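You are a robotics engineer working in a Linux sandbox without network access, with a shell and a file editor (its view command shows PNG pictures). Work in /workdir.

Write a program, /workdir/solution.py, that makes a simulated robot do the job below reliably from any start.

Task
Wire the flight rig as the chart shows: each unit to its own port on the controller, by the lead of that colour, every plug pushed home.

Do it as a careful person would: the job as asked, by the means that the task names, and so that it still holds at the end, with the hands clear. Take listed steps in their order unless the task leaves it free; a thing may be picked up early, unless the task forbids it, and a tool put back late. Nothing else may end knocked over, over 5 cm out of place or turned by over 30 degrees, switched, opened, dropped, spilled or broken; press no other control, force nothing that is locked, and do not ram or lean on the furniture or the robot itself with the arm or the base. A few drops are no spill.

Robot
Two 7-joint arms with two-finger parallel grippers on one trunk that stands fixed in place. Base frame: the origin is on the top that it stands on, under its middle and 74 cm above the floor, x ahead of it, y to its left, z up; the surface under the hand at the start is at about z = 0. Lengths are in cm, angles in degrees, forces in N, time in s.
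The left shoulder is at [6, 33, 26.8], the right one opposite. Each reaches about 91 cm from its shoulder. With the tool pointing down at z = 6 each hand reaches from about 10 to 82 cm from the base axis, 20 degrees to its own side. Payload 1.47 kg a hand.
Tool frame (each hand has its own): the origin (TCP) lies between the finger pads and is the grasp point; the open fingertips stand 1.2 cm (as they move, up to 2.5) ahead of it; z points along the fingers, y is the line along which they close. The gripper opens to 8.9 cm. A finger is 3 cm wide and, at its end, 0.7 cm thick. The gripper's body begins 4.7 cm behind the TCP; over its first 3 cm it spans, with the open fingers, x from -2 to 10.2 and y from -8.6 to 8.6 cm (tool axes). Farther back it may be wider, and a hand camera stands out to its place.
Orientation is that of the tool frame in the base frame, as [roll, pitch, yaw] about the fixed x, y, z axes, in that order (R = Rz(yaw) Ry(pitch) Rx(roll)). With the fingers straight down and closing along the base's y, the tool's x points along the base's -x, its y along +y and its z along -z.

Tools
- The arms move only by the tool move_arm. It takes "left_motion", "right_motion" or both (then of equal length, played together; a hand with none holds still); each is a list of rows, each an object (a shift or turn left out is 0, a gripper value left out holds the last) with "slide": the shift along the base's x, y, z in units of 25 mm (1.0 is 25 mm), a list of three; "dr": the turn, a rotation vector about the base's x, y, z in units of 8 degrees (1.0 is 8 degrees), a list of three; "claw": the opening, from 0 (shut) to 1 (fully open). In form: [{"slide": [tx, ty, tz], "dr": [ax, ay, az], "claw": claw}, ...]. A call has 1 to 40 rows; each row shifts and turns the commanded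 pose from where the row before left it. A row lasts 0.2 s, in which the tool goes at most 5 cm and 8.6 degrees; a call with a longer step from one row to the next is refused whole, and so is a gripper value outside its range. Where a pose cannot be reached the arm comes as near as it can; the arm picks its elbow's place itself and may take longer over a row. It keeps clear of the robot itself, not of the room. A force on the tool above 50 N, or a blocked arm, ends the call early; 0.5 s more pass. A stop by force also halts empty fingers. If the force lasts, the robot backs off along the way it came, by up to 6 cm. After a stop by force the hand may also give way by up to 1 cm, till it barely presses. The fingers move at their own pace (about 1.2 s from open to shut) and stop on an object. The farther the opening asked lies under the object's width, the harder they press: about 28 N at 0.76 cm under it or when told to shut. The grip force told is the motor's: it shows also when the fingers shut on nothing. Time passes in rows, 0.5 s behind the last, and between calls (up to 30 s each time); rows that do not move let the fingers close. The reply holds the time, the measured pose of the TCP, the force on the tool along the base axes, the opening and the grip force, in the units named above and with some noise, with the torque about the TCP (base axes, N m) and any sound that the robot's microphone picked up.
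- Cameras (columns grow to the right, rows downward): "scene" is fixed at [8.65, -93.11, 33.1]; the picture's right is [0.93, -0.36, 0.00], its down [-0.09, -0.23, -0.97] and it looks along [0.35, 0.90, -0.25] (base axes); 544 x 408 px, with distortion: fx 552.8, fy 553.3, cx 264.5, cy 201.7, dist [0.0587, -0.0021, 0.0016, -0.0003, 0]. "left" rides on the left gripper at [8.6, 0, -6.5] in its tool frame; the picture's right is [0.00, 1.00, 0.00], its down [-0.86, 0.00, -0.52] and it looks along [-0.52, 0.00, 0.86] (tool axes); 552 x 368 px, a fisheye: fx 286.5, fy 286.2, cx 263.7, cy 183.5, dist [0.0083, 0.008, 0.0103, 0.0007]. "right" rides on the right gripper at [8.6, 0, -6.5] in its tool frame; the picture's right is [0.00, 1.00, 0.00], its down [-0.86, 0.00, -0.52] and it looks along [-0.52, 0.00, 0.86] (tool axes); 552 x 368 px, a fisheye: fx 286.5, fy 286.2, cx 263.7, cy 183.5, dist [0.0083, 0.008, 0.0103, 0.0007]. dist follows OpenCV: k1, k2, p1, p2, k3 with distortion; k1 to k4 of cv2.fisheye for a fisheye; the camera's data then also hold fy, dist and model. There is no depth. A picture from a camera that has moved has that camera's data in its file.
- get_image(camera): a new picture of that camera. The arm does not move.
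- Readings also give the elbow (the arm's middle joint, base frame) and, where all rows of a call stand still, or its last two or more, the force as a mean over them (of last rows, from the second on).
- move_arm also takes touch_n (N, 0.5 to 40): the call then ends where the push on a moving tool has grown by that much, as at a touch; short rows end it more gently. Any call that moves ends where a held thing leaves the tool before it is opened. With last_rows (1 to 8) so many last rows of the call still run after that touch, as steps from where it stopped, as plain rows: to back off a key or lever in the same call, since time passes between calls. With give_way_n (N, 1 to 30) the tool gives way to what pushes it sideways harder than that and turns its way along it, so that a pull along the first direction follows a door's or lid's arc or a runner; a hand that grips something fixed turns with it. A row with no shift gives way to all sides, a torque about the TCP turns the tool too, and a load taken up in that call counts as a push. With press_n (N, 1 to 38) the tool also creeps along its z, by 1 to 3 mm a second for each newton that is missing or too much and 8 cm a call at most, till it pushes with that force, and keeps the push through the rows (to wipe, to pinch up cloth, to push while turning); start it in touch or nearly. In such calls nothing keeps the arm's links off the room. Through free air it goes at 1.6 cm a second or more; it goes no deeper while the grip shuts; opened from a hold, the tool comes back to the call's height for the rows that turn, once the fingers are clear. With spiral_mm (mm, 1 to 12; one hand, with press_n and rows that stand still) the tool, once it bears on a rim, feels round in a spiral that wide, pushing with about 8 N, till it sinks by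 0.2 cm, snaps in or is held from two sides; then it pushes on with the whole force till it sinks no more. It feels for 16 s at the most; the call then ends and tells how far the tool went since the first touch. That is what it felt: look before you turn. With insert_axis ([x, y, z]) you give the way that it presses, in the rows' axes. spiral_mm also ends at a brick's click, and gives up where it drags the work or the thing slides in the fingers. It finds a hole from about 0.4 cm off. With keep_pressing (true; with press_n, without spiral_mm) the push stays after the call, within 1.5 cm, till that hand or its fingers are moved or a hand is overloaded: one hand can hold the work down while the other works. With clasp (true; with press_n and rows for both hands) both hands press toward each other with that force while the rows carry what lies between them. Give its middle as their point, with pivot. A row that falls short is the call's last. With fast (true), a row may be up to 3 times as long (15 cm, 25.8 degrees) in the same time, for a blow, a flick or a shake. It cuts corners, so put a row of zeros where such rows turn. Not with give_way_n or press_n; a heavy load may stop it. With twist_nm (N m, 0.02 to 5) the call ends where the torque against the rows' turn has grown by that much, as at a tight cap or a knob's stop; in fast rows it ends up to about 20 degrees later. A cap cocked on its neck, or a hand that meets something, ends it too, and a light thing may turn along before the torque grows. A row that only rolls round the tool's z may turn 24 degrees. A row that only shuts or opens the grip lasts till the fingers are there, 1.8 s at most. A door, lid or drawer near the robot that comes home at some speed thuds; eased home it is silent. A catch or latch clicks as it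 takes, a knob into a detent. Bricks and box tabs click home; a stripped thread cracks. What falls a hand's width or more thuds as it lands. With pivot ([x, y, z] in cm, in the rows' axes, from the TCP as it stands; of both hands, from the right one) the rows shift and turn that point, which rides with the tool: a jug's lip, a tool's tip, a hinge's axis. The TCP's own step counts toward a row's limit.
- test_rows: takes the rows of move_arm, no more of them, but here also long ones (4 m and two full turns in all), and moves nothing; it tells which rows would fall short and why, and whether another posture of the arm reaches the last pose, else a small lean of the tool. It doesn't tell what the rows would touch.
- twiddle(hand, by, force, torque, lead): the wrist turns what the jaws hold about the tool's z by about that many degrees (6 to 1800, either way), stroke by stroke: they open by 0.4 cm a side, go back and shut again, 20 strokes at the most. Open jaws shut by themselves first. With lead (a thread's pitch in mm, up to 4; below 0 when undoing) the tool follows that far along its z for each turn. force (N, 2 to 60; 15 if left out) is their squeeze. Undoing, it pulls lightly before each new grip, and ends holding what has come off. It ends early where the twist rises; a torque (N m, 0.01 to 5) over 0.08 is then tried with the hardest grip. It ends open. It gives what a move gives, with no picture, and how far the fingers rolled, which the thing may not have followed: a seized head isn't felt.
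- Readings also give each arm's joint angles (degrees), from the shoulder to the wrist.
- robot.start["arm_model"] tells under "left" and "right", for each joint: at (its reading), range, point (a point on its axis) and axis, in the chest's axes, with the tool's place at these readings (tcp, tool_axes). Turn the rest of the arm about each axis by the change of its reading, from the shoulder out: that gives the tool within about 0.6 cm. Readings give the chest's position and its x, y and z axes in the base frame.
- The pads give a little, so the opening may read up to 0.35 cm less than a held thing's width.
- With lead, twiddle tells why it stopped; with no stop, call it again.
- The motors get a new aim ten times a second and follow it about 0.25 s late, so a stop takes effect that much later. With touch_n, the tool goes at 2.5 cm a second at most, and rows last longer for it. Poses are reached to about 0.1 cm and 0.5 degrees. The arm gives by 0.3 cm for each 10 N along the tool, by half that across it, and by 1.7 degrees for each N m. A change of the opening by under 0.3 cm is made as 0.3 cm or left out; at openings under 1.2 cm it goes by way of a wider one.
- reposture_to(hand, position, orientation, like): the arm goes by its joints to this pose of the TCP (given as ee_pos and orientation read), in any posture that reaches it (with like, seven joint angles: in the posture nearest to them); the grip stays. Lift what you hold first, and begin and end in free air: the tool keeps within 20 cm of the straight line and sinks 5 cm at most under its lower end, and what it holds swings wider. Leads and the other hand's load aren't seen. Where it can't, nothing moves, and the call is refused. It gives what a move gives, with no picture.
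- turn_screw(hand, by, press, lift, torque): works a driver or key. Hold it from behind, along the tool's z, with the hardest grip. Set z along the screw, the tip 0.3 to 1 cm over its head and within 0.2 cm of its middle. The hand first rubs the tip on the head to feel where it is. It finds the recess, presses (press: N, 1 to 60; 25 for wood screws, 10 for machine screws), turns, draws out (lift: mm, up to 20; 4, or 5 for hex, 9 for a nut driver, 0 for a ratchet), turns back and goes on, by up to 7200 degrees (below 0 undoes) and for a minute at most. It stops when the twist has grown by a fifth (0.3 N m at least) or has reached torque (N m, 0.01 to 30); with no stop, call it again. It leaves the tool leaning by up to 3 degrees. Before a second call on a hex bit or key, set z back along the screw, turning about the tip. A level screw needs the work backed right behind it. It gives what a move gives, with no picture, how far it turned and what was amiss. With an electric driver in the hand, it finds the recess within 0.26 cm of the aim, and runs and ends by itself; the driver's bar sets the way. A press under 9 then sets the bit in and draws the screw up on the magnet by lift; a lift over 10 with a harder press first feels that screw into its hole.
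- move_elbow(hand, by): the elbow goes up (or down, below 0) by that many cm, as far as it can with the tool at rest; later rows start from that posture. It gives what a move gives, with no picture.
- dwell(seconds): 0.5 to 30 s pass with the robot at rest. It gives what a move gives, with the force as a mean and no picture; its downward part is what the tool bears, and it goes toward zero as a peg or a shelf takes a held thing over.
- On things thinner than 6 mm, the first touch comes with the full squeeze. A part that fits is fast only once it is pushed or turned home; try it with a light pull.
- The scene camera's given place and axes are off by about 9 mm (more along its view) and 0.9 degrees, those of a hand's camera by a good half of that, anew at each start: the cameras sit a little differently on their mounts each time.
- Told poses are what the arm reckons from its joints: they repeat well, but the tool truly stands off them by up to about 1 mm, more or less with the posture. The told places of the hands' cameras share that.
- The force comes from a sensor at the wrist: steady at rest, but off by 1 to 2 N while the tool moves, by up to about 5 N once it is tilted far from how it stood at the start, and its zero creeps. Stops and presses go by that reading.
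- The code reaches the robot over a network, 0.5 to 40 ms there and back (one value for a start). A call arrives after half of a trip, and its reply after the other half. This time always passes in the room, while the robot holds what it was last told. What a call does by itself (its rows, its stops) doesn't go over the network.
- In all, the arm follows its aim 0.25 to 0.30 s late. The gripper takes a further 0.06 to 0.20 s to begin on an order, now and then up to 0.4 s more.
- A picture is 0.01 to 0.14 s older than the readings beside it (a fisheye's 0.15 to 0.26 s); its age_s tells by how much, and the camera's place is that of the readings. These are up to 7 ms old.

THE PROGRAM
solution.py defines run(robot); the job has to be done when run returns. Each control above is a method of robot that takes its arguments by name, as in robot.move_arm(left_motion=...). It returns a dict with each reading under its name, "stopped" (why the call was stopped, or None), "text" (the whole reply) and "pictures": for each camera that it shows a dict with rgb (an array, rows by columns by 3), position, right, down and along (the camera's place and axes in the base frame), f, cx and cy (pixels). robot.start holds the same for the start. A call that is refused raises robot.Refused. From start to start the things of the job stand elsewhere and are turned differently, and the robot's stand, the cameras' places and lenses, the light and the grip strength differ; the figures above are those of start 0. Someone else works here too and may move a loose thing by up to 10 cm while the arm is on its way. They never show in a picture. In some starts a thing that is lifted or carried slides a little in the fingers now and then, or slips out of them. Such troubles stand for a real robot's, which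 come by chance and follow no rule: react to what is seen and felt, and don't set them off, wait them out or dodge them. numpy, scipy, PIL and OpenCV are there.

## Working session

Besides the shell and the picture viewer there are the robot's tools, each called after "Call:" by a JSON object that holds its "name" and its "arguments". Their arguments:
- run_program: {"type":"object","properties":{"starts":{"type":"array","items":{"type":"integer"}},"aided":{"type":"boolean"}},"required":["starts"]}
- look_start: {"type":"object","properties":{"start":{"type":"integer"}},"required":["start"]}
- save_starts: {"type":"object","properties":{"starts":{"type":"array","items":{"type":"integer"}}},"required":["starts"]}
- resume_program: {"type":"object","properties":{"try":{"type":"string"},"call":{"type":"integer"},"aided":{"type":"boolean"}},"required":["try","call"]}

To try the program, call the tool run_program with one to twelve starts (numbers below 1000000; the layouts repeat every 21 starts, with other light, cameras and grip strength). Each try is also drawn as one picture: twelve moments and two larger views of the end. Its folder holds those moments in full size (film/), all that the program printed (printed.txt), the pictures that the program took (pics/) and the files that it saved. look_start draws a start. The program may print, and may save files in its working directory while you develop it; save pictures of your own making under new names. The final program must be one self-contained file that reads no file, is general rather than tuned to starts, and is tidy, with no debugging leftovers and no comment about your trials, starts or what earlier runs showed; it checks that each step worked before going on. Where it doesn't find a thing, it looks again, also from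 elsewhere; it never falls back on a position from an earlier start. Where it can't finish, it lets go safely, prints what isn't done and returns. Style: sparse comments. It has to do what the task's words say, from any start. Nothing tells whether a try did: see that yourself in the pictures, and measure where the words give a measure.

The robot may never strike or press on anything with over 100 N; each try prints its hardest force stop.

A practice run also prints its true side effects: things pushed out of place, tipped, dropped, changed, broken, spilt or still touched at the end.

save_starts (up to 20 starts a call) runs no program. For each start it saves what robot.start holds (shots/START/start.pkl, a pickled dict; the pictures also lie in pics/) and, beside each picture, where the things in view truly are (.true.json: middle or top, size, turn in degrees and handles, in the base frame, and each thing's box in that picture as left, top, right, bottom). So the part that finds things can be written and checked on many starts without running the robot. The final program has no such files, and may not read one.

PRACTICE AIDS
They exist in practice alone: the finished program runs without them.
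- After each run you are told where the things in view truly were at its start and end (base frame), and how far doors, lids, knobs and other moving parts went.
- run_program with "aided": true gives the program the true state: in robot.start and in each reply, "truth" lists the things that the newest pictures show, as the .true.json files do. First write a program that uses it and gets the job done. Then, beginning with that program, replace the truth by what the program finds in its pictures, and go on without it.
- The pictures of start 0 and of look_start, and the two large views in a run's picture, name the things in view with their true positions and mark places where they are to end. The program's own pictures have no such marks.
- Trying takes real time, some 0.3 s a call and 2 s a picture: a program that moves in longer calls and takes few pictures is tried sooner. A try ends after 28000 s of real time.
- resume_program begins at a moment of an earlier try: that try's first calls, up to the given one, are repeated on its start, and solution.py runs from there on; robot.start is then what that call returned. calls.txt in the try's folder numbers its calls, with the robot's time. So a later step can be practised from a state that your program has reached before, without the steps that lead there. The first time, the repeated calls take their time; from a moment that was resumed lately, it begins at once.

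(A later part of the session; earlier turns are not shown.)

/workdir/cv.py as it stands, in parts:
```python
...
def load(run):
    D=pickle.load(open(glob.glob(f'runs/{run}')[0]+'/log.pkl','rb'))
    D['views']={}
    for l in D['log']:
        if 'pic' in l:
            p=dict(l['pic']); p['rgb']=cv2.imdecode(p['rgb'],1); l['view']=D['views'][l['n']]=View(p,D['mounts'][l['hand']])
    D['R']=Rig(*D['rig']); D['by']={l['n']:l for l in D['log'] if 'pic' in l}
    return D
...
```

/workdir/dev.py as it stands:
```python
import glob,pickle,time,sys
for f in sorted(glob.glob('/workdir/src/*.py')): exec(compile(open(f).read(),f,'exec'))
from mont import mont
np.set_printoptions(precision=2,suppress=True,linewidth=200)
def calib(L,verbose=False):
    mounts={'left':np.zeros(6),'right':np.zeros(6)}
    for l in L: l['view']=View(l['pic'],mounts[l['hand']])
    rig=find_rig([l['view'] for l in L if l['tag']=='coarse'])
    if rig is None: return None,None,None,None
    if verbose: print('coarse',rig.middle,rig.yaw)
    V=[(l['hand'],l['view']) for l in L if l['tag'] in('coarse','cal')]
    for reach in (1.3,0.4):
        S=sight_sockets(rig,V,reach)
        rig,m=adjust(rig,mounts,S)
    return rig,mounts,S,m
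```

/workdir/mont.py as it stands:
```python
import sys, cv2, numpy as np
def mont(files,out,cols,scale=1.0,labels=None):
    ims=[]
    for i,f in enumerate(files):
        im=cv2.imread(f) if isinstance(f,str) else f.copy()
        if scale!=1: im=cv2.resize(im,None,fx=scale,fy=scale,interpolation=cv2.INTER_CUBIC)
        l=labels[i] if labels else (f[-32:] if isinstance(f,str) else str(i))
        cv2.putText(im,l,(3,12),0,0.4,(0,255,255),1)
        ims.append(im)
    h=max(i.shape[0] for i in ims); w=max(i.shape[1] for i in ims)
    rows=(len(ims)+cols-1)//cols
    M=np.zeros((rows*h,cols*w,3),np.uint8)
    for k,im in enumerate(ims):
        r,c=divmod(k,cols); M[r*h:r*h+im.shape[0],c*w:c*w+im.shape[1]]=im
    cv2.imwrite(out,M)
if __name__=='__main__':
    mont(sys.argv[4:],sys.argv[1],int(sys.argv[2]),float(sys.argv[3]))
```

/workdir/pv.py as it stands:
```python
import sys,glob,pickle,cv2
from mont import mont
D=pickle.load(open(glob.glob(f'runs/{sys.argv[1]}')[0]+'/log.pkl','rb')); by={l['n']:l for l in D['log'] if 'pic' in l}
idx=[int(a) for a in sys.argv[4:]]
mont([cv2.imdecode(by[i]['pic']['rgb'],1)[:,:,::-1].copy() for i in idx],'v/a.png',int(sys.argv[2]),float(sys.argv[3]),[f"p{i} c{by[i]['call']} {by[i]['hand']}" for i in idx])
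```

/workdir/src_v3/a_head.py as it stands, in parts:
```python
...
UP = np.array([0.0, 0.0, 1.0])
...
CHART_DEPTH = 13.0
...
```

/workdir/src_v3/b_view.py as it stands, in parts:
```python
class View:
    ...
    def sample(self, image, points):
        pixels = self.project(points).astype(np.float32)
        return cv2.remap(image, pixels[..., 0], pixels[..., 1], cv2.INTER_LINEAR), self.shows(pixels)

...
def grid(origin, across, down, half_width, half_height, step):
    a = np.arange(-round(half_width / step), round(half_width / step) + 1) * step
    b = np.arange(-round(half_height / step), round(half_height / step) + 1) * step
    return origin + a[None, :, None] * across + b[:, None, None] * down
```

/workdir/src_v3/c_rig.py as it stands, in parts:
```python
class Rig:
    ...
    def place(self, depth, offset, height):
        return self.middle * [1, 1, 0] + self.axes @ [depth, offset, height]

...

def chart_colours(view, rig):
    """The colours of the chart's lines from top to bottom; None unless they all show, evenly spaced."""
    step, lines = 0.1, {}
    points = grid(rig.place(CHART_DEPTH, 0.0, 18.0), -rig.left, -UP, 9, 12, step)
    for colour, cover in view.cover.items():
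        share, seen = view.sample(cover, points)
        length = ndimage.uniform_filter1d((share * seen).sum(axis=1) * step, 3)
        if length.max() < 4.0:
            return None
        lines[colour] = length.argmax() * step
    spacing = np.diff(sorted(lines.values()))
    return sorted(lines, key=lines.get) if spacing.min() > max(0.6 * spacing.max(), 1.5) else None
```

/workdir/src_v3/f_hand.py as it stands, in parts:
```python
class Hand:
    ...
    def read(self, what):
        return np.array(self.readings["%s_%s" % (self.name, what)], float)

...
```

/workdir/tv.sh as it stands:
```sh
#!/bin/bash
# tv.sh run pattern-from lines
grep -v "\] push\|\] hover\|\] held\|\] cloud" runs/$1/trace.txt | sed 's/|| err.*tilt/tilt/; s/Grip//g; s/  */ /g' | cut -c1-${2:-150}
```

Call:
{"name": "run_program", "arguments": {"starts": [42,44,45,46,47,49,52,53,54,55,57,59], "aided": true}}

```text
start 42: the program ran to its end; ended at 117 s after 71 calls; force stops 0; side effects: none; picture: runs/016_start42/film.png
truly, at the start (base frame, cm): red rig lead middle [26.2, 26.0, 0.3]; red plug middle [38.4, 25.2, 0.7], turned -123.0 degrees; red plug middle [33.9, 14.3, 0.6], turned -128.0 degrees; yellow rig lead middle [27.5, 15.7, 0.2]; yellow plug middle [39.7, 20.1, 0.7], turned -99.0 degrees; yellow plug middle [39.0, 9.0, 0.7], turned -97.0 degrees; blue rig lead middle [27.8, -5.5, 0.2]; blue plug middle [39.9, -9.9, 0.6], turned -85.0 degrees; blue plug middle [38.9, 1.1, 0.6], turned -85.0 degrees; green rig lead middle [24.9, -22.5, 0.2]; green plug middle [37.6, -25.7, 0.7], turned -79.0 degrees; green plug middle [35.5, -14.9, 0.7], turned -79.0 degrees; orange rig lead middle [26.4, -36.8, 0.2]; orange plug middle [38.2, -42.4, 0.7],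 turned -91.0 degrees; orange plug middle [38.3, -31.4, 0.7], turned -91.0 degrees; wiring chart middle [65.6, -13.4, 13.3], turned -92.0 degrees
truly, at the end (base frame, cm): red rig lead middle [26.2, 26.0, 0.3]; red plug middle [38.4, 25.2, 0.7], turned -123.0 degrees; red plug middle [33.9, 14.3, 0.6], turned -128.0 degrees; yellow rig lead middle [27.5, 15.7, 0.2]; yellow plug middle [39.7, 20.1, 0.7], turned -99.0 degrees; yellow plug middle [39.0, 9.0, 0.7], turned -97.0 degrees; blue rig lead middle [27.8, -5.5, 0.2]; blue plug middle [39.9, -9.9, 0.6], turned -85.0 degrees; blue plug middle [38.9, 1.1, 0.6], turned -85.0 degrees; green rig lead middle [24.9, -22.5, 0.2]; green plug middle [37.6, -25.7, 0.7], turned -79.0 degrees; green plug middle [35.5, -14.9, 0.7], turned -79.0 degrees; orange rig lead middle [26.4, -36.8, 0.2]; orange plug middle [38.2, -42.4, 0.7], turned -91.0 degrees; orange plug middle [38.3, -31.4, 0.7], turned -91.0 degrees; wiring chart middle [65.6, -13.4, 13.3], turned -92.0 degrees
Stopped: the chart can't be read
Not wired: battery, receiver, POWER, RADIO, AIR, AIL, ELEV, airspeed, aileron, elevator

asides 0, pops 0, tugs 0, slides 0, home 0, setbacks 0, calls 71, pics 22, cpu 6, wall 185

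start 44: the program ran to its end; ended at 837 s after 551 calls; force stops 0; side effects: none; picture: runs/016_start44/film.png
truly, at the start (base frame, cm): red rig lead middle [15.7, 14.9, 0.3]; red plug middle [23.5, 25.3, 0.7], turned -62.0 degrees; red plug middle [28.7, 15.5, 0.7], turned -62.0 degrees; yellow rig lead middle [27.0, 15.6, 0.6]; yellow plug middle [40.3, 20.5, 0.7], turned -110.0 degrees; yellow plug middle [36.5, 10.2, 0.7], turned -110.0 degrees; blue rig lead middle [25.1, -0.7, 0.2]; blue plug middle [36.4, -7.1, 0.6], turned -91.0 degrees; blue plug middle [37.0, 3.9, 0.6], turned -94.0 degrees; green rig lead middle [21.5, -11.4, 0.3]; green plug middle [34.6, -12.0, 0.7], turned -68.0 degrees; green plug middle [30.4, -1.8, 0.7], turned -68.0 degrees; orange rig lead middle [24.4, -37.6, 0.2]; orange plug middle [37.1, -41.0, 0.7], turned -80.0 degrees; orange plug middle [35.2, -30.1, 0.7], turned -80.0 degrees; wiring chart middle [64.9, 0.3, 13.3], turned -88.0 degrees
truly, at the end (base frame, cm): red rig lead middle [31.5, 17.6, 2.2]; red plug middle [42.6, 26.5, 4.5], turned -90.0 degrees; red plug middle [42.6, 8.8, 4.5], turned -90.0 degrees; yellow rig lead middle [32.3, 7.1, 2.4]; yellow plug middle [42.7, 16.5, 4.5], turned -90.0 degrees; yellow plug middle [42.8, 5.0, 4.5], turned -90.0 degrees; blue rig lead middle [31.4, -6.6, 2.1]; blue plug middle [42.6, -13.5, 4.5], turned -90.0 degrees; blue plug middle [42.6, 1.2, 4.5], turned -90.0 degrees; green rig lead middle [31.7, -12.3, 2.2]; green plug middle [42.8, -22.0, 4.5], turned -90.0 degrees; green plug middle [42.8, -2.6, 4.5], turned -90.0 degrees; orange rig lead middle [32.3, -18.4, 2.3]; orange plug middle [42.8, -30.5, 4.5], turned -90.0 degrees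; orange plug middle [42.7, -6.4, 4.4], turned -90.0 degrees
All ten plugs are home.

asides 0, pops 0, tugs 0, slides 1, home 10, setbacks 0, calls 551, pics 102, cpu 34, wall 1070

start 45: the program ran to its end; ended at 844 s after 542 calls; force stops 0; side effects: none; picture: runs/016_start45/film.png
truly, at the start (base frame, cm): red rig lead middle [29.7, 35.2, 0.2]; red plug middle [41.7, 39.9, 0.7], turned -94.0 degrees; red plug middle [41.0, 28.9, 0.7], turned -94.0 degrees; yellow rig lead middle [23.1, 15.5, 0.2]; yellow plug middle [34.2, 21.5, 0.7], turned -84.0 degrees; yellow plug middle [35.7, 11.7, 0.7], turned -88.0 degrees; blue rig lead middle [25.9, 12.9, 0.3]; blue plug middle [36.3, 5.4, 0.6], turned -100.0 degrees; blue plug middle [38.5, 16.1, 0.6], turned -100.0 degrees; green rig lead middle [20.5, -6.3, 0.2]; green plug middle [31.9, -12.7, 0.7], turned -95.0 degrees; green plug middle [32.8, -1.8, 0.7], turned -95.0 degrees; orange rig lead middle [25.5, -39.3, 0.2]; orange plug middle [38.5, -41.4, 0.7], turned -74.0 degrees; orange plug middle [35.5, -30.8, 0.7], turned -74.0 degrees; wiring chart middle [64.3, -1.0, 13.3], turned -89.0 degrees
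truly, at the end (base frame, cm): red rig lead middle [31.5, 17.4, 2.2]; red plug middle [42.6, 26.5, 4.5], turned -90.0 degrees; red plug middle [42.6, 8.8, 4.5], turned -90.0 degrees; yellow rig lead middle [31.2, 10.9, 2.1]; yellow plug middle [42.9, 16.5, 4.5], turned -90.0 degrees; yellow plug middle [42.8, 5.0, 4.5], turned -90.0 degrees; blue rig lead middle [31.3, -6.3, 2.2]; blue plug middle [42.6, -13.5, 4.5], turned -90.0 degrees; blue plug middle [42.6, 1.2, 4.6], turned -90.0 degrees; green rig lead middle [31.7, -12.3, 2.1]; green plug middle [42.8, -22.0, 4.5], turned -90.0 degrees; green plug middle [42.8, -2.6, 4.5], turned -90.0 degrees; orange rig lead middle [32.3, -18.3, 2.5]; orange plug middle [42.8, -30.5, 4.5], turned -90.0 degrees; orange plug middle [42.8, -6.4, 4.5], turned -90.0 degrees
All ten plugs are home.

asides 0, pops 0, tugs 0, slides 1, home 10, setbacks 0, calls 542, pics 102, cpu 32, wall 1005

start 46: the program ran to its end; ended at 909 s after 587 calls; force stops 0; side effects: none; picture: runs/016_start46/film.png
truly, at the start (base frame, cm): red rig lead middle [23.7, 24.4, 0.2]; red plug middle [34.1, 32.2, 0.7], turned -78.0 degrees; red plug middle [36.3, 21.4, 0.7], turned -78.0 degrees; yellow rig lead middle [28.8, 8.4, 0.2]; yellow plug middle [41.5, 11.9, 0.7], turned -99.0 degrees; yellow plug middle [39.7, 1.0, 0.7], turned -100.0 degrees; blue rig lead middle [20.9, -6.4, 0.2]; blue plug middle [33.4, -9.9, 0.6], turned -81.0 degrees; blue plug middle [31.5, 0.8, 0.6], turned -82.0 degrees; green rig lead middle [21.8, -18.8, 0.2]; green plug middle [29.9, -29.0, 0.7], turned -117.0 degrees; green plug middle [34.9, -19.2, 0.7], turned -117.0 degrees; orange rig lead middle [26.9, -35.5, 0.2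]; orange plug middle [33.3, -47.0, 0.7], turned -126.0 degrees; orange plug middle [39.8, -38.1, 0.7], turned -126.0 degrees; wiring chart middle [65.1, -5.5, 13.3], turned -94.0 degrees
truly, at the end (base frame, cm): red rig lead middle [31.5, 12.4, 2.2]; red plug middle [42.6, 21.5, 4.5], turned -90.0 degrees; red plug middle [42.6, 3.8, 4.5], turned -90.0 degrees; yellow rig lead middle [31.2, 5.9, 2.1]; yellow plug middle [42.9, 11.5, 4.5], turned -90.0 degrees; yellow plug middle [42.9, 0.0, 4.5], turned -90.0 degrees; blue rig lead middle [31.4, -12.0, 2.2]; blue plug middle [42.6, -18.5, 4.5], turned -90.0 degrees; blue plug middle [42.6, -3.8, 4.5], turned -90.0 degrees; green rig lead middle [31.7, -17.3, 2.1]; green plug middle [42.8, -27.0, 4.5], turned -90.0 degrees; green plug middle [42.8, -7.6, 4.5], turned -90.0 degrees; orange rig lead middle [32.3, -23.3, 2.5]; orange plug middle [42.7, -35.5, 4.5], turned -90.0 degrees; orange plug middle [42.8, -11.4, 4.5], turned -90.0 degrees; wiring chart middle [65.1, -5.5, 13.3], turned -94.0 degrees
All ten plugs are home.
the blue plug was pushed away
asides 0, pops 0, tugs 0, slides 5, home 10, setbacks 1, calls 587, pics 113, cpu 37, wall 1118

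start 47: the program ran to its end; ended at 901 s after 590 calls; force stops 0; side effects: none; picture: runs/016_start47/film.png
truly, at the start (base frame, cm): red rig lead middle [30.6, 44.6, 0.2]; red plug middle [43.3, 47.2, 0.7], turned -104.0 degrees; red plug middle [40.7, 36.5, 0.7], turned -104.0 degrees; yellow rig lead middle [26.8, 15.6, 0.3]; yellow plug middle [39.7, 18.5, 0.7], turned -102.0 degrees; yellow plug middle [37.3, 7.7, 0.7], turned -102.0 degrees; blue rig lead middle [22.1, 12.0, 0.2]; blue plug middle [30.6, 2.3, 0.6], turned -114.0 degrees; blue plug middle [35.0, 12.3, 0.6], turned -113.0 degrees; green rig lead middle [25.7, -13.4, 0.4]; green plug middle [38.0, -15.0, 0.7], turned -68.0 degrees; green plug middle [35.9, -4.4, 0.7], turned -68.0 degrees; orange rig lead middle [25.8, -23.8, 0.2]; orange plug middle [35.4, -32.8, 0.7], turned -109.0 degrees; orange plug middle [38.8, -22.3, 0.7], turned -109.0 degrees; wiring chart middle [65.3, -1.9, 13.3], turned -89.0 degrees
truly, at the end (base frame, cm): red rig lead middle [31.5, 27.5, 2.2]; red plug middle [42.6, 36.5, 4.5], turned -90.0 degrees; red plug middle [42.6, 18.8, 4.5], turned -90.0 degrees; yellow rig lead middle [31.2, 21.0, 2.1]; yellow plug middle [42.9, 26.5, 4.5], turned -90.0 degrees; yellow plug middle [42.9, 15.0, 4.5], turned -90.0 degrees; blue rig lead middle [31.3, 4.0, 2.1]; blue plug middle [42.6, -3.5, 4.4], turned -90.0 degrees; blue plug middle [42.5, 11.2, 4.5], turned -90.0 degrees; green rig lead middle [31.7, -2.2, 2.1]; green plug middle [42.8, -12.0, 4.5], turned -90.0 degrees; green plug middle [42.8, 7.4, 4.5], turned -90.0 degrees; orange rig lead middle [32.4, -8.4, 2.3]; orange plug middle [42.8, -20.5, 4.5], turned -90.0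 degrees; orange plug middle [42.8, 3.6, 4.5], turned -90.0 degrees
All ten plugs are home.

asides 0, pops 0, tugs 1, slides 3, home 10, setbacks 1, calls 590, pics 111, cpu 33, wall 1036

start 49: the program ran to its end; ended at 801 s after 538 calls; force stops 0; side effects: none; picture: runs/016_start49/film.png
truly, at the start (base frame, cm): red rig lead middle [16.2, 13.8, 0.2]; red plug middle [25.0, 23.4, 0.7], turned -68.0 degrees; red plug middle [29.2, 13.2, 0.7], turned -68.0 degrees; yellow rig lead middle [27.7, 11.7, 0.3]; yellow plug middle [36.4, 21.6, 0.7], turned -66.0 degrees; yellow plug middle [40.9, 11.4, 0.7], turned -66.0 degrees; blue rig lead middle [27.0, -10.2, 0.3]; blue plug middle [40.0, -10.5, 0.6], turned -66.0 degrees; blue plug middle [35.5, -0.5, 0.6], turned -66.0 degrees; green rig lead middle [17.2, -18.3, 0.3]; green plug middle [28.8, -24.4, 0.7], turned -93.0 degrees; green plug middle [29.4, -13.3, 0.7], turned -92.0 degrees; orange rig lead middle [16.9, -19.9, 0.2]; orange plug middle [25.8, -29.4, 0.7], turned -114.0 degrees; orange plug middle [30.2, -19.4, 0.7], turned -111.0 degrees; wiring chart middle [65.4, -4.4, 13.3], turned -91.0 degrees
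truly, at the end (base frame, cm): red rig lead middle [31.6, 17.8, 2.1]; red plug middle [42.6, 26.5, 4.5], turned -90.0 degrees; red plug middle [42.6, 8.8, 4.5], turned -90.0 degrees; yellow rig lead middle [31.2, 10.6, 2.1]; yellow plug middle [42.8, 16.5, 4.5], turned -90.0 degrees; yellow plug middle [42.8, 5.0, 4.5], turned -90.0 degrees; blue rig lead middle [31.8, -8.5, 2.2]; blue plug middle [42.6, -13.5, 4.5], turned -90.0 degrees; blue plug middle [42.6, 1.2, 4.5], turned -90.0 degrees; green rig lead middle [31.7, -11.5, 2.3]; green plug middle [42.8, -22.0, 4.5], turned -90.0 degrees; green plug middle [42.8, -2.6, 4.5], turned -90.0 degrees; orange rig lead middle [32.3, -18.3, 2.3]; orange plug middle [42.8, -30.5, 4.5], turned -90.0 degrees; orange plug middle [42.8, -6.4, 4.5], turned -90.0 degrees; wiring chart middle [65.4, -4.4, 13.3], turned -91.0 degrees
All ten plugs are home.

asides 0, pops 0, tugs 0, slides 2, home 10, setbacks 0, calls 538, pics 103, cpu 34, wall 1005

start 52: the program ran to its end; ended at 901 s after 598 calls; force stops 0; side effects: none; picture: runs/016_start52/film.png
truly, at the start (base frame, cm): red rig lead middle [28.2, 29.9, 0.2]; red plug middle [37.1, 39.5, 0.7], turned -67.0 degrees; red plug middle [41.1, 29.3, 0.7], turned -70.0 degrees; yellow rig lead middle [25.7, 19.4, 0.4]; yellow plug middle [38.2, 23.2, 0.7], turned -100.0 degrees; yellow plug middle [36.9, 12.3, 0.7], turned -99.0 degrees; blue rig lead middle [26.8, -3.2, 0.2]; blue plug middle [40.1, -5.9, 0.6], turned -70.0 degrees; blue plug middle [36.4, 4.4, 0.6], turned -70.0 degrees; green rig lead middle [16.8, -14.3, 0.2]; green plug middle [28.5, -20.2, 0.7], turned -92.0 degrees; green plug middle [28.9, -9.2, 0.7],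 turned -92.0 degrees; orange rig lead middle [27.3, -38.0, 0.2]; orange plug middle [40.1, -41.0, 0.7], turned -78.0 degrees; orange plug middle [37.8, -30.2, 0.7], turned -78.0 degrees; wiring chart middle [64.5, 1.9, 13.3], turned -89.0 degrees
truly, at the end (base frame, cm): red rig lead middle [31.5, 17.4, 2.2]; red plug middle [42.6, 26.5, 4.5], turned -90.0 degrees; red plug middle [42.6, 8.8, 4.5], turned -90.0 degrees; yellow rig lead middle [31.2, 11.0, 2.1]; yellow plug middle [42.9, 16.5, 4.5], turned -90.0 degrees; yellow plug middle [42.9, 5.0, 4.5], turned -90.0 degrees; blue rig lead middle [31.4, -5.0, 2.2]; blue plug middle [42.6, -13.5, 4.5], turned -90.0 degrees; blue plug middle [42.6, 1.2, 4.5], turned -90.0 degrees; green rig lead middle [31.7, -12.4, 2.1]; green plug middle [42.8, -22.0, 4.5], turned -90.0 degrees; green plug middle [42.8, -2.6, 4.5], turned -90.0 degrees; orange rig lead middle [32.3, -18.3, 2.4]; orange plug middle [42.8, -30.5, 4.5], turned -90.0 degrees; orange plug middle [42.8, -6.4, 4.5], turned -90.0 degrees
All ten plugs are home.

asides 0, pops 0, tugs 2, slides 1, home 10, setbacks 2, calls 598, pics 115, cpu 36, wall 1048

start 53: the program ran to its end; ended at 902 s after 605 calls; force stops 0; side effects: none; picture: runs/016_start53/film.png
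truly, at the start (base frame, cm): red rig lead middle [33.9, 37.1, 0.2]; red plug middle [46.8, 36.4, 0.7], turned -118.0 degrees; red plug middle [41.6, 26.7, 0.7], turned -118.0 degrees; yellow rig lead middle [19.9, 20.0, 0.2]; yellow plug middle [33.0, 19.4, 0.7], turned -117.0 degrees; yellow plug middle [27.9, 9.6, 0.7], turned -117.0 degrees; blue rig lead middle [27.6, -12.1, 0.2]; blue plug middle [40.5, -10.9, 0.6], turned -59.0 degrees; blue plug middle [34.9, -1.5, 0.6], turned -59.0 degrees; green rig lead middle [18.2, -14.4, 0.3]; green plug middle [31.4, -14.8, 0.7], turned -69.0 degrees; green plug middle [27.0, -4.8, 0.7], turned -67.0 degrees; orange rig lead middle [22.5, -33.3, 0.2]; orange plug middle [32.2, -42.3, 0.7], turned -108.0 degrees; orange plug middle [35.5, -31.8, 0.7], turned -108.0 degrees; wiring chart middle [65.3, 1.7, 13.3], turned -86.0 degrees
truly, at the end (base frame, cm): red rig lead middle [31.5, 17.4, 2.2]; red plug middle [42.6, 26.5, 4.5], turned -90.0 degrees; red plug middle [42.6, 8.8, 4.5], turned -90.0 degrees; yellow rig lead middle [31.2, 10.9, 2.1]; yellow plug middle [42.9, 16.5, 4.5], turned -90.0 degrees; yellow plug middle [42.8, 5.0, 4.5], turned -90.0 degrees; blue rig lead middle [31.3, -6.1, 2.2]; blue plug middle [42.6, -13.5, 4.5], turned -90.0 degrees; blue plug middle [42.6, 1.2, 4.5], turned -90.0 degrees; green rig lead middle [31.7, -12.5, 2.1]; green plug middle [42.8, -22.0, 4.5], turned -90.0 degrees; green plug middle [42.8, -2.6, 4.5], turned -90.0 degrees; orange rig lead middle [32.3, -18.3, 2.5]; orange plug middle [42.8, -30.5, 4.5], turned -90.0 degrees; orange plug middle [42.8, -6.4, 4.5], turned -90.0 degrees
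All ten plugs are home.

asides 0, pops 0, tugs 2, slides 3, home 10, setbacks 2, calls 605, pics 117, cpu 38, wall 1094

start 54: the program ran to its end; ended at 895 s after 585 calls; force stops 0; side effects: none; picture: runs/016_start54/film.png
truly, at the start (base frame, cm): red rig lead middle [29.2, 35.7, 0.2]; red plug middle [39.9, 43.0, 0.7], turned -81.0 degrees; red plug middle [41.6, 32.1, 0.7], turned -81.0 degrees; yellow rig lead middle [15.2, 13.9, 0.2]; yellow plug middle [28.0, 16.8, 0.7], turned -102.0 degrees; yellow plug middle [25.7, 6.0, 0.7], turned -103.0 degrees; blue rig lead middle [29.1, 3.8, 0.2]; blue plug middle [41.4, -0.2, 0.6], turned -83.0 degrees; blue plug middle [40.1, 10.7, 0.6], turned -83.0 degrees; green rig lead middle [24.1, -4.8, 0.3]; green plug middle [37.1, -6.5, 0.7], turned -73.0 degrees; green plug middle [33.7, 3.9, 0.7], turned -72.0 degrees; orange rig lead middle [14.6, -13.2, 0.3]; orange plug middle [23.0, -23.0, 0.7], turned -117.0 degrees; orange plug middle [27.8, -13.5, 0.7], turned -111.0 degrees; wiring chart middle [65.3, 0.6, 13.3], turned -96.0 degrees
truly, at the end (base frame, cm): red rig lead middle [31.5, 22.4, 2.2]; red plug middle [42.6, 31.5, 4.5], turned -90.0 degrees; red plug middle [42.6, 13.8, 4.5], turned -90.0 degrees; yellow rig lead middle [31.2, 15.6, 2.1]; yellow plug middle [42.9, 21.5, 4.5], turned -90.0 degrees; yellow plug middle [42.8, 10.0, 4.5], turned -90.0 degrees; blue rig lead middle [31.4, -0.5, 2.1]; blue plug middle [42.6, -8.5, 4.5], turned -90.0 degrees; blue plug middle [42.6, 6.2, 4.5], turned -90.0 degrees; green rig lead middle [31.7, -7.5, 2.1]; green plug middle [42.8, -17.0, 4.5], turned -91.0 degrees; green plug middle [42.8, 2.4, 4.5], turned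 -90.0 degrees; orange rig lead middle [32.3, -13.3, 2.4]; orange plug middle [42.8, -25.5, 4.5], turned -90.0 degrees; orange plug middle [42.8, -1.4, 4.5], turned -90.0 degrees
All ten plugs are home.

asides 1, pops 0, tugs 0, slides 3, home 10, setbacks 0, calls 585, pics 110, cpu 36, wall 1038

start 55: the program ran to its end; ended at 1079 s after 692 calls; force stops 0; side effects: none; picture: runs/016_start55/film.png
truly, at the start (base frame, cm): red rig lead middle [17.9, 17.9, 0.2]; red plug middle [26.4, 27.6, 0.7], turned -66.0 degrees; red plug middle [30.8, 17.5, 0.7], turned -66.0 degrees; yellow rig lead middle [18.8, -1.8, 0.3]; yellow plug middle [27.3, 8.3, 0.7], turned -65.0 degrees; yellow plug middle [32.0, -1.9, 0.7], turned -65.0 degrees; blue rig lead middle [24.9, -6.4, 0.3]; blue plug middle [31.4, -17.4, 0.6], turned -125.0 degrees; blue plug middle [37.8, -8.4, 0.6], turned -125.0 degrees; green rig lead middle [26.1, -34.5, 0.3]; green plug middle [39.2, -34.1, 0.7], turned -64.0 degrees; green plug middle [34.3, -24.3, 0.7], turned -63.0 degrees; orange rig lead middle [28.2, -44.4, 0.3]; orange plug middle [38.6, -52.4, 0.7], turned -103.0 degrees; orange plug middle [41.0, -41.6, 0.7], turned -102.0 degrees; wiring chart middle [63.8, -17.8, 13.3], turned -92.0 degrees
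truly, at the end (base frame, cm): red rig lead middle [31.5, 7.6, 2.2]; red plug middle [42.6, 16.5, 4.5], turned -90.0 degrees; red plug middle [42.6, -1.2, 4.5], turned -90.0 degrees; yellow rig lead middle [31.7, -0.9, 2.1]; yellow plug middle [42.8, 6.5, 4.5], turned -89.0 degrees; yellow plug middle [42.8, -5.0, 4.5], turned -90.0 degrees; blue rig lead middle [31.6, -14.9, 1.9]; blue plug middle [42.6, -23.5, 4.5], turned -90.0 degrees; blue plug middle [42.6, -8.8, 4.4], turned -90.0 degrees; green rig lead middle [33.9, -20.8, 2.8]; green plug middle [42.8, -32.0, 4.5], turned -91.0 degrees; green plug middle [42.8, -12.6, 4.5], turned -90.0 degrees; orange rig lead middle [33.1, -29.1, 3.1]; orange plug middle [42.8, -40.5, 4.5], turned -90.0 degrees; orange plug middle [42.8, -16.4, 4.5], turned -90.0 degrees; wiring chart middle [63.8, -17.8, 13.3], turned -92.0 degrees
All ten plugs are home.
the yellow plug has moved | the yellow plug has moved | the yellow plug has moved | the yellow plug has moved
asides 0, pops 0, tugs 6, slides 1, home 10, setbacks 10, calls 692, pics 139, cpu 44, wall 1283

start 57: the program ran to its end; ended at 887 s after 576 calls; force stops 0; side effects: none; picture: runs/016_start57/film.png
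truly, at the start (base frame, cm): red rig lead middle [31.3, 40.7, 0.2]; red plug middle [44.3, 40.3, 0.7], turned -117.0 degrees; red plug middle [39.3, 30.5, 0.7], turned -117.0 degrees; yellow rig lead middle [17.2, -3.8, 0.3]; yellow plug middle [23.3, 7.9, 0.7], turned -53.0 degrees; yellow plug middle [30.0, -0.8, 0.7], turned -53.0 degrees; blue rig lead middle [27.2, 2.8, 0.2]; blue plug middle [40.0, 4.6, 0.6], turned -57.0 degrees; blue plug middle [33.9, 13.8, 0.6], turned -57.0 degrees; green rig lead middle [19.7, -21.3, 0.3]; green plug middle [32.6, -23.3, 0.7], turned -74.0 degrees; green plug middle [29.6, -12.7, 0.7], turned -74.0 degrees; orange rig lead middle [28.6, -25.7, 0.2]; orange plug middle [41.3, -29.2, 0.7], turned -81.0 degrees; orange plug middle [39.5, -18.4, 0.7], turned -81.0 degrees; wiring chart middle [64.5, 6.1, 13.3], turned -94.0 degrees
truly, at the end (base frame, cm): red rig lead middle [34.9, 12.4, 3.2]; red plug middle [42.6, 26.5, 4.5], turned -90.0 degrees; red plug middle [42.6, 8.8, 4.5], turned -90.0 degrees; yellow rig lead middle [31.6, 8.7, 2.1]; yellow plug middle [42.8, 16.5, 4.5], turned -90.0 degrees; yellow plug middle [42.8, 5.0, 4.5], turned -90.0 degrees; blue rig lead middle [31.5, -4.8, 2.1]; blue plug middle [42.6, -13.5, 4.4], turned -90.0 degrees; blue plug middle [42.6, 1.2, 4.5], turned -90.0 degrees; green rig lead middle [31.7, -12.4, 2.1]; green plug middle [42.8, -22.0, 4.5], turned -90.0 degrees; green plug middle [42.8, -2.6, 4.5], turned -89.0 degrees; orange rig lead middle [32.4, -18.5, 2.1]; orange plug middle [42.8, -30.5, 4.5], turned -90.0 degrees; orange plug middle [42.8, -6.4, 4.5], turned -90.0 degrees; wiring chart middle [64.5, 6.1, 13.3], turned -94.0 degrees
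All ten plugs are home.

asides 0, pops 0, tugs 1, slides 1, home 10, setbacks 1, calls 576, pics 108, cpu 36, wall 1140

start 59: the program ran to its end; ended at 852 s after 570 calls; force stops 0; side effects: none; picture: runs/016_start59/film.png
truly, at the start (base frame, cm): red rig lead middle [18.3, 5.6, 0.3]; red plug middle [24.4, 17.3, 0.7], turned -48.0 degrees; red plug middle [31.0, 7.8, 0.7], turned -54.0 degrees; yellow rig lead middle [24.3, 8.6, 0.5]; yellow plug middle [35.9, 13.5, 0.6], turned -94.0 degrees; yellow plug middle [36.3, 1.1, 0.6], turned -105.0 degrees; blue rig lead middle [27.0, -17.3, 0.2]; blue plug middle [40.1, -18.1, 0.6], turned -69.0 degrees; blue plug middle [35.8, -8.0, 0.6], turned -68.0 degrees; green rig lead middle [27.9, -20.7, 0.3]; green plug middle [40.6, -23.4, 0.7], turned -79.0 degrees; green plug middle [38.4, -12.6, 0.7], turned -77.0 degrees; orange rig lead middle [26.4, -38.1, 0.2]; orange plug middle [38.7, -42.5, 0.7], turned -85.0 degrees; orange plug middle [37.7, -31.6, 0.7], turned -85.0 degrees; wiring chart middle [66.4, -19.3, 13.3], turned -92.0 degrees
truly, at the end (base frame, cm): red rig lead middle [31.5, 7.5, 2.3]; red plug middle [42.6, 16.5, 4.6], turned -90.0 degrees; red plug middle [42.6, -1.2, 4.5], turned -90.0 degrees; yellow rig lead middle [31.2, 1.0, 2.1]; yellow plug middle [42.9, 6.5, 4.5], turned -90.0 degrees; yellow plug middle [42.8, -5.0, 4.5], turned -90.0 degrees; blue rig lead middle [31.4, -16.6, 2.1]; blue plug middle [42.6, -23.5, 4.5], turned -90.0 degrees; blue plug middle [42.6, -8.8, 4.5], turned -90.0 degrees; green rig lead middle [31.7, -22.2, 2.2]; green plug middle [42.7, -32.0, 4.5], turned -90.0 degrees; green plug middle [42.8, -12.6, 4.5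], turned -90.0 degrees; orange rig lead middle [32.3, -28.3, 2.3]; orange plug middle [42.8, -40.5, 4.5], turned -90.0 degrees; orange plug middle [42.8, -16.4, 4.5], turned -90.0 degrees; wiring chart middle [66.4, -19.3, 13.3], turned -92.0 degrees
All ten plugs are home.

asides 1, pops 0, tugs 0, slides 1, home 10, setbacks 0, calls 570, pics 108, cpu 36, wall 1104
```

```bash
cd /workdir && python3 pv.py 016_start42 2 1.0 19 20 21 22; ./tv.sh 016_start55 170 | grep -v "\] seat\|\] grip" | head -60; grep hover runs/016_start55/trace.txt | cut -c1-120
```

```text
[c57 p18] rig [43.97 -8.79 4.49] -0.00 [ 25.31 15.31 7.61 3.8 0.01 -3.79 -7.59 -14.69 -23.21 -31.7 ] 0.31 97
[c60 p19] chart ['red', 'yellow', 'blue', 'green', 'orange']
[c69 p23] order ['aileron', 'airspeed', 'AIL', 'AIR', 'receiver', 'RADIO', 'POWER', 'battery', 'ELEV', 'elevator'] [0. 0. 0.31 0. 0. 0. 0. 0. 0. 0. ]
[c80 p27] survey green [ 38.99 -34.17 0.63] 26.11 0.97 0.86 0.84 tilt 90
[c80 p27] plan aileron ([ 38.53 -34.38 2.66] 26 2.6) ([ 38.53 -34.38 2.66] 26 2.6) 0.00 
[c115 p31] order ['airspeed', 'AIL', 'AIR', 'receiver', 'RADIO', 'POWER', 'battery', 'ELEV', 'elevator'] [0. 0.32 0. 0. 0. 0. 0. 0. 0. ]
[c126 p35] survey blue [ 31.43 -17.34 0.56] -34.88 -0.29 -0.30 0.90 tilt 90
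[c126 p35] plan airspeed ([ 31.03 -17.05 2.66] -35 2.7) ([ 31.03 -17.05 2.66] -35 2.7) 0.00 
[c160 p39] order ['AIL', 'AIR', 'receiver', 'RADIO', 'POWER', 'battery', 'ELEV', 'elevator'] [0.28 0. 0. 0. 0. 0. 0. 0. ]
[c171 p43] survey green [ 34.11 -24.32 0.66] 26.10 1.83 0.66 0.83 tilt 90
[c171 p43] plan AIL ([ 33.3 -24.72 2.66] 26 2.6) ([ 33.3 -24.72 2.66] 26 2.6) 1.65 
[c206 p46] order ['AIR', 'receiver', 'RADIO', 'POWER', 'battery', 'ELEV', 'elevator'] [0. 0. 0. 0. 0. 0. 0.]
[c217 p50] survey blue [38.04 -8.21 0.53] -40.08 -0.68 1.87 0.90 tilt 90
[c217 p50] plan AIR ([37.66 -7.9 2.66] -40 2.7) ([37.66 -7.9 2.66] -40 2.7) 0.00 
[c250 p53] order ['receiver', 'RADIO', 'POWER', 'battery', 'ELEV', 'elevator'] [0. 0. 0. 0. 0. 0.]
[c262 p57] survey yellow [27.16 8.25 0.65] 28.10 0.74 0.00 0.91 tilt 90
[c262 p57] plan receiver ([26.72 8.01 2.66] 28 2.3) ([26.72 8.01 2.66] 28 2.3) 0.00 
[c301 p61] order ['RADIO', 'POWER', 'battery', 'ELEV', 'elevator'] [0.35 0. 0. 0. 0. ]
[c313 p65] survey yellow [35.03 -7.29 0.76] 26.39 -5.80 0.00 0.89 tilt 83
[c313 p65] plan RADIO None None 
[c313 p65] tug ([24.81 -9.49 2.61] -23 1.3) ([24.81 -9.49 2.61] -23 1.3) [-4.79 -3.62 -0. ]
[c317 p66] setback the yellow plug has moved
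[c322 p67] order ['POWER', 'RADIO', 'battery', 'ELEV', 'elevator'] [0. 0.35 0. 0. 0. ]
[c333 p71] survey red [30.84 17.54 0.66] 23.84 1.18 -0.00 0.91 tilt 90
[c333 p71] plan POWER ([30.38 17.34 2.66] 24 2.3) ([30.38 17.34 2.66] 24 2.3) 0.00 
[c370 p75] order ['battery', 'RADIO', 'ELEV', 'elevator'] [0. 0.35 0. 0. ]
[c381 p79] survey red [26.69 27.19 0.71] 72.84 0.86 -0.00 0.89 tilt 90
[c381 p79] plan battery ([26.56 26.72 2.66] 73 2.3) ([26.56 26.72 2.66] 73 2.3) 0.00 
[c415 p82] order ['ELEV', 'RADIO', 'elevator'] [0. 0.35 0. ]
[c427 p86] survey orange [ 40.6 -40.42 0.56] -46.99 -0.83 2.35 0.91 tilt 90
[c427 p86] plan ELEV None None 
[c427 p86] tug ([ 38.02 -37.61 2.61] -47 1.3) ([ 38.02 -37.61 2.61] -47 1.3) [-3.38 3.68 -0. ]
[c435 p87] tug width 0.31
[c442 p88] order ['ELEV', 'RADIO', 'elevator'] [0. 0.35 0. ]
[c453 p92] survey orange [ 37.41 -36.51 0.57] -49.31 -0.59 3.19 0.90 tilt 90
[c453 p92] plan ELEV ([ 37.19 -36.29 2.66] -50 2.6) ([ 37.19 -36.29 2.66] -50 2.6) 0.00 
[c488 p96] order ['elevator', 'RADIO'] [0. 0.35]
[c499 p100] survey orange [ 36.71 -47.5 0.56] -60.34 -0.31 2.78 0.90 tilt 90
[c499 p100] plan elevator ([ 37.3 -46.58 3.99] -61 0.0) ([ 36.43 -47.07 2.66] -61 2.6) 0.00 
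[c510 p102] slid [-0.02 0.02 0. ] -0.26 0.93 tilt 90
[c540 p104] order ['RADIO'] [0.35]
[c551 p108] survey yellow [35.1 -7.41 0.82] 25.62 -6.75 0.00 0.90 tilt 83
[c551 p108] plan RADIO None None 
[c551 p108] tug ([24.85 -9.28 2.61] -25 1.3) ([24.85 -9.28 2.61] -25 1.3) [-4.98 -0.48 -0. ]
[c555 p109] setback the yellow plug has moved
[c560 p110] order ['RADIO'] [0.35]
[c572 p114] survey yellow [35.11 -7.39 0.79] 25.72 -5.91 -0.00 0.89 tilt 83
[c572 p114] plan RADIO None None 
[c572 p114] tug ([24.85 -9.26 2.61] -25 1.3) ([24.85 -9.26 2.61] -25 1.3) [-4.98 -0.48 -0. ]
[c576 p115] setback the yellow plug has moved
[c581 p116] order ['RADIO'] [0.36]
[c593 p120] survey yellow [35.1 -7.43 0.77] 25.63 -6.23 0.00 0.89 tilt 83
[c593 p120] plan RADIO None None 
[c593 p120] tug ([24.85 -9.34 2.61] -24 1.3) ([24.85 -9.34 2.61] -24 1.3) [-4.83 -3.56 -0. ]
[c597 p121] setback the yellow plug has moved
[c602 p122] order ['RADIO'] [0.37]
[c614 p126] survey yellow [35.1 -7.41 0.78] 25.65 -6.31 0.00 0.89 tilt 83
[c614 p126] plan RADIO None None 
[c614 p126] tug ([24.86 -9.29 2.61] -25 1.3) ([24.86 -9.29 2.61] -25 1.3) [-4.93 -3.42 -0. ]
[c623 p127] tug width 0.25
[c84 p28] hover [-0.02  0.01  0.  ] 0.06 0.90 || err [-0.06  0.03 -0.05] yaw 0 tilt 90
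[c130 p36] hover [ 0.03 -0.    0.  ] 0.02 0.92 || err [ 0.07  0.06 -0.05] yaw 0 tilt 90
[c175 p44] hover [-0.06  0.01  0.  ] -0.09 0.90 || err [-0.07  0.07 -0.05] yaw 0 tilt 90
[c221 p51] hover [0.03 0.05 0.  ] -0.29 0.92 || err [ 0.07  0.13 -0.05] yaw 1 tilt 90
[c266 p58] hover [0.02 0.03 0.  ] -0.31 0.93 || err [ 0.09  0.09 -0.05] yaw -0 tilt 90
[c317 p66] hover [ 0.55  0.25 -0.06] -9.51 0.60 || err [ 0.61  0.23 -0.12] yaw -9 tilt 83
[c337 p72] hover [0.05 0.07 0.  ] -0.12 0.94 || err [ 0.09  0.12 -0.05] yaw -0 tilt 90
[c385 p80] hover [0.06 0.15 0.  ] -0.12 0.93 || err [ 0.06  0.14 -0.05] yaw 1 tilt 90
[c431 p87] hover [0.01 0.03 0.  ] -0.08 0.92 || err [ 0.01  0.05 -0.05] yaw 1 tilt 90
[c457 p93] hover [0.05 0.01 0.  ] 0.04 0.92 || err [ 0.06  0.04 -0.05] yaw 1 tilt 90
[c503 p101] hover [ 0.06 -0.05  0.  ] -0.18 0.92 || err [ 0.03  0.06 -0.05] yaw 0 tilt 90
[c555 p109] hover [ 0.56  0.26 -0.07] -9.99 0.57 || err [ 0.6   0.22 -0.09] yaw -10 tilt 83
[c576 p115] hover [ 0.55  0.27 -0.06] -9.15 0.57 || err [ 0.59  0.25 -0.1 ] yaw -9 tilt 83
[c597 p121] hover [ 0.68  0.3  -0.08] -9.45 0.55 || err [ 0.72  0.24 -0.14] yaw -10 tilt 83
[c618 p127] hover [ 0.5   0.22 -0.06] -9.31 0.63 || err [ 0.55  0.19 -0.11] yaw -10 tilt 83
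[c647 p133] hover [-0.05 -0.02 -0.  ] -0.18 0.92 || err [ 0.04  0.06 -0.04] yaw -1 tilt 93
```

View /workdir/v/a.png

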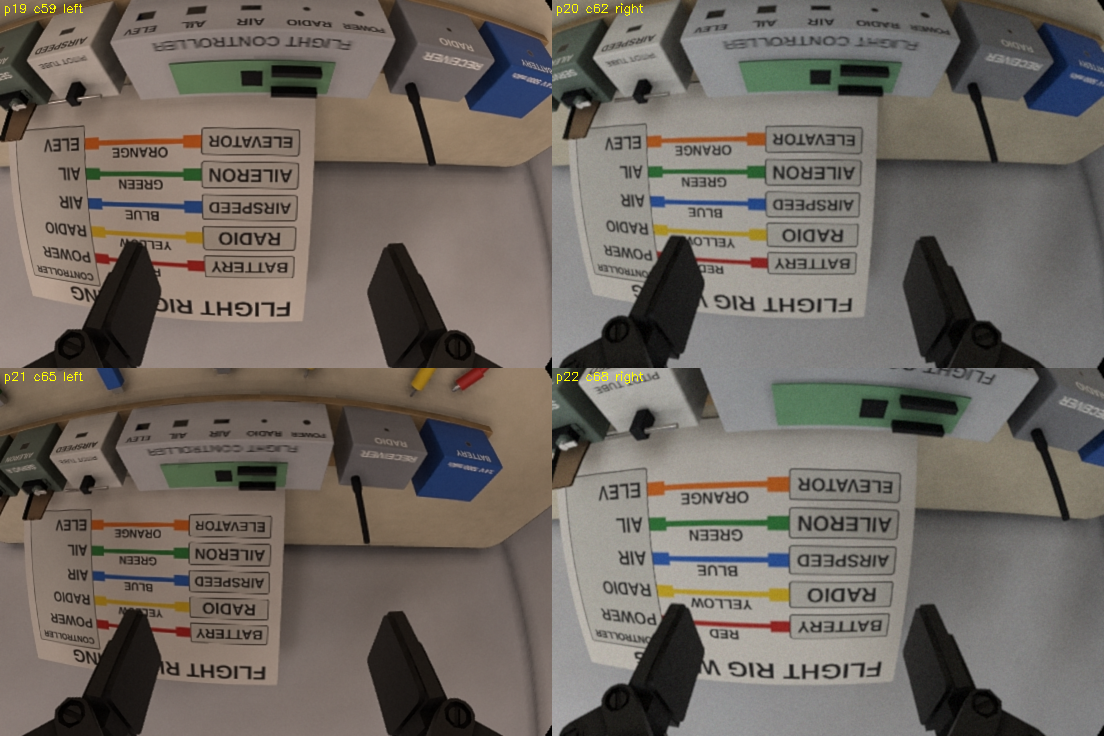

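```bash
cd /workdir && python3 - <<'EOF'
s=open('src/c_rig.py').read()
old=s[s.index('\n\n\n\ndef chart_colours'):]
new='''


def chart_colours(view, rig):
    """The colours of the chart's lines from top to bottom; None unless they all show, evenly spaced."""
    step, window = 0.1, 8.0
    points = grid(rig.place(CHART_DEPTH, 0.0, 18.0), -rig.left, -UP, 32, 12, step)
    lengths = []
    for cover in view.cover.values():
        share, seen = view.sample(cover, points)
        lengths.append(window * ndimage.uniform_filter(share * seen, (3, int(window / step))))
    lengths = np.array(lengths)
    column = lengths[:, :, lengths.max(axis=1).min(axis=0).argmax()]
    lines = dict(zip(view.cover, column.argmax(axis=1) * step))
    spacing = np.diff(sorted(lines.values()))
    if column.max(axis=1).min() < 3.5 or spacing.min() < max(0.6 * spacing.max(), 1.5):
        return None
    return sorted(lines, key=lines.get)
'''
s=s.replace(old.lstrip('\n').join(['\n\n\n\n','']),new) if False else s[:s.index('def chart_colours')].rstrip('\n')+new
open('src/c_rig.py','w').write(s)
EOF
tail -22 src/c_rig.py | head -8
cat > t16.py <<'EOF'
from cv import *
for run in sorted(glob.glob('runs/01[356]_*')):
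    D=load(run.split('/')[1])
    print(run[5:],[''.join(c[0] for c in chart_colours(D['views'][n],D['R']) or '-') for n in ((19,20,21,22) if '42' in run else (19,))],end='; ')
EOF
python3 t16.py; python3 cv.py 016_start55:65,86 015_start6:57,118 016_start47:0 2>/dev/null || python3 cv.py 016_start55:65,86 015_start6:57,118
```

```text
        pixels = {i: spot_socket(view, rig, i, reach) for i in range(len(SOCKETS))}
        which = [i for i, pixel in pixels.items() if pixel is not None]
        if which:
            sightings.append((hand, view, which, np.array([pixels[i] for i in which])))
    return sightings


def chart_colours(view, rig):
013_start1 ['rybgo']; 013_start11 ['rybgo']; 013_start3 ['rybgo']; 013_start5 ['rybgo']; 013_start8 ['rybgo']; 013_start9 ['rybgo']; 015_start1 ['rybgo']; 015_start14 ['rybgo']; 015_start16 ['rybgo']; 015_start19 ['rybgo']; 015_start20 ['rybgo']; 015_start6 ['rybgo']; 015_start8 ['rybgo']; 015_start9 ['rybgo']; 016_start42 ['rybgo', 'rybgo', 'rybgo', 'rybgo']; 016_start44 ['rybgo']; 016_start45 ['rybgo']; 016_start46 ['rybgo']; 016_start47 ['rybgo']; 016_start49 ['rybgo']; 016_start52 ['rybgo']; 016_start53 ['rybgo']; 016_start54 ['rybgo']; 016_start55 ['rybgo']; 016_start57 ['rybgo']; 016_start59 ['rybgo']; 
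```

View /workdir/v/a.png

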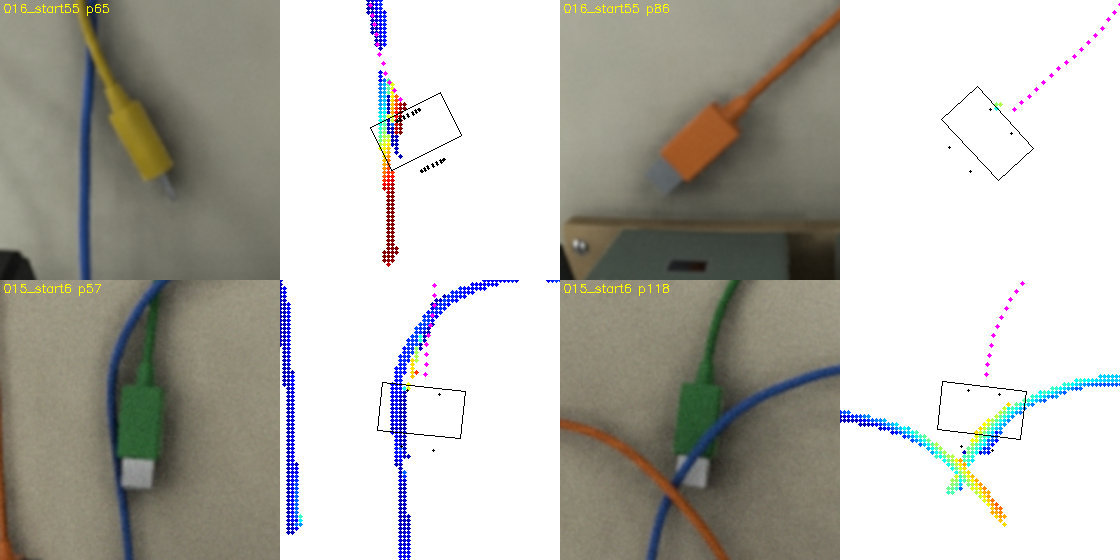

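```bash
cd /workdir && cat runs/01[56]_*/trace.txt | grep -A1 "\] grip" >/dev/null; for r in runs/01[56]_*; do awk '/\] survey/{c=$4} /\] grip/{print c,$4,$5}' $r/trace.txt; done | awk '{n[$1]++; if(!($1 in lo)||$2<lo[$1])lo[$1]=$2; if($2>hi[$1])hi[$1]=$2; if(fl==""||$3<fl)fl=$3; if($3>fh)fh=$3} END{for(c in n)print c,n[c],lo[c],hi[c]; print fl,fh}'; cat runs/01[56]_*/trace.txt | grep "\] held" | tr -d '[]' | awk '{print ($4<0?-$4:$4), $7}' | sort -n | tail -3;  cat runs/01[56]_*/trace.txt | grep "\] held" | tr -d '[]' | awk '{print $7}' | sort -n | head -3; cat runs/01[56]_*/trace.txt | grep -c spiral; cat runs/01[56]_*/trace.txt | grep "NOTE" | cut -c1-200 | sed 's/^[^ ]* [^ ]* //' | sed 's/[0-9.]\+/N/g' | sort | uniq -c | sort -rn | head; cat runs/01[56]_*/trace.txt | grep "\] seat" | awk '{print $5,$6}' | sort -n | (head -4; echo ..; tail -2); cat runs/01[56]_*/trace.txt | grep "\] seat" | awk '{print $6}' | sort -n | head -5
```

```text
orange 40 1.58 1.61
red 38 1.22 1.30
yellow 41 1.27 1.30
green 41 1.58 1.61
blue 39 1.67 1.73
21.60 28.50
0.18 0.93
0.19 0.86
0.2 0.92
0.73
0.80
0.80
1
-0.08 0.93
-0.06 0.89
-0.06 0.91
-0.06 0.92
..
0.82
0.82
0.82
0.82
0.83
```

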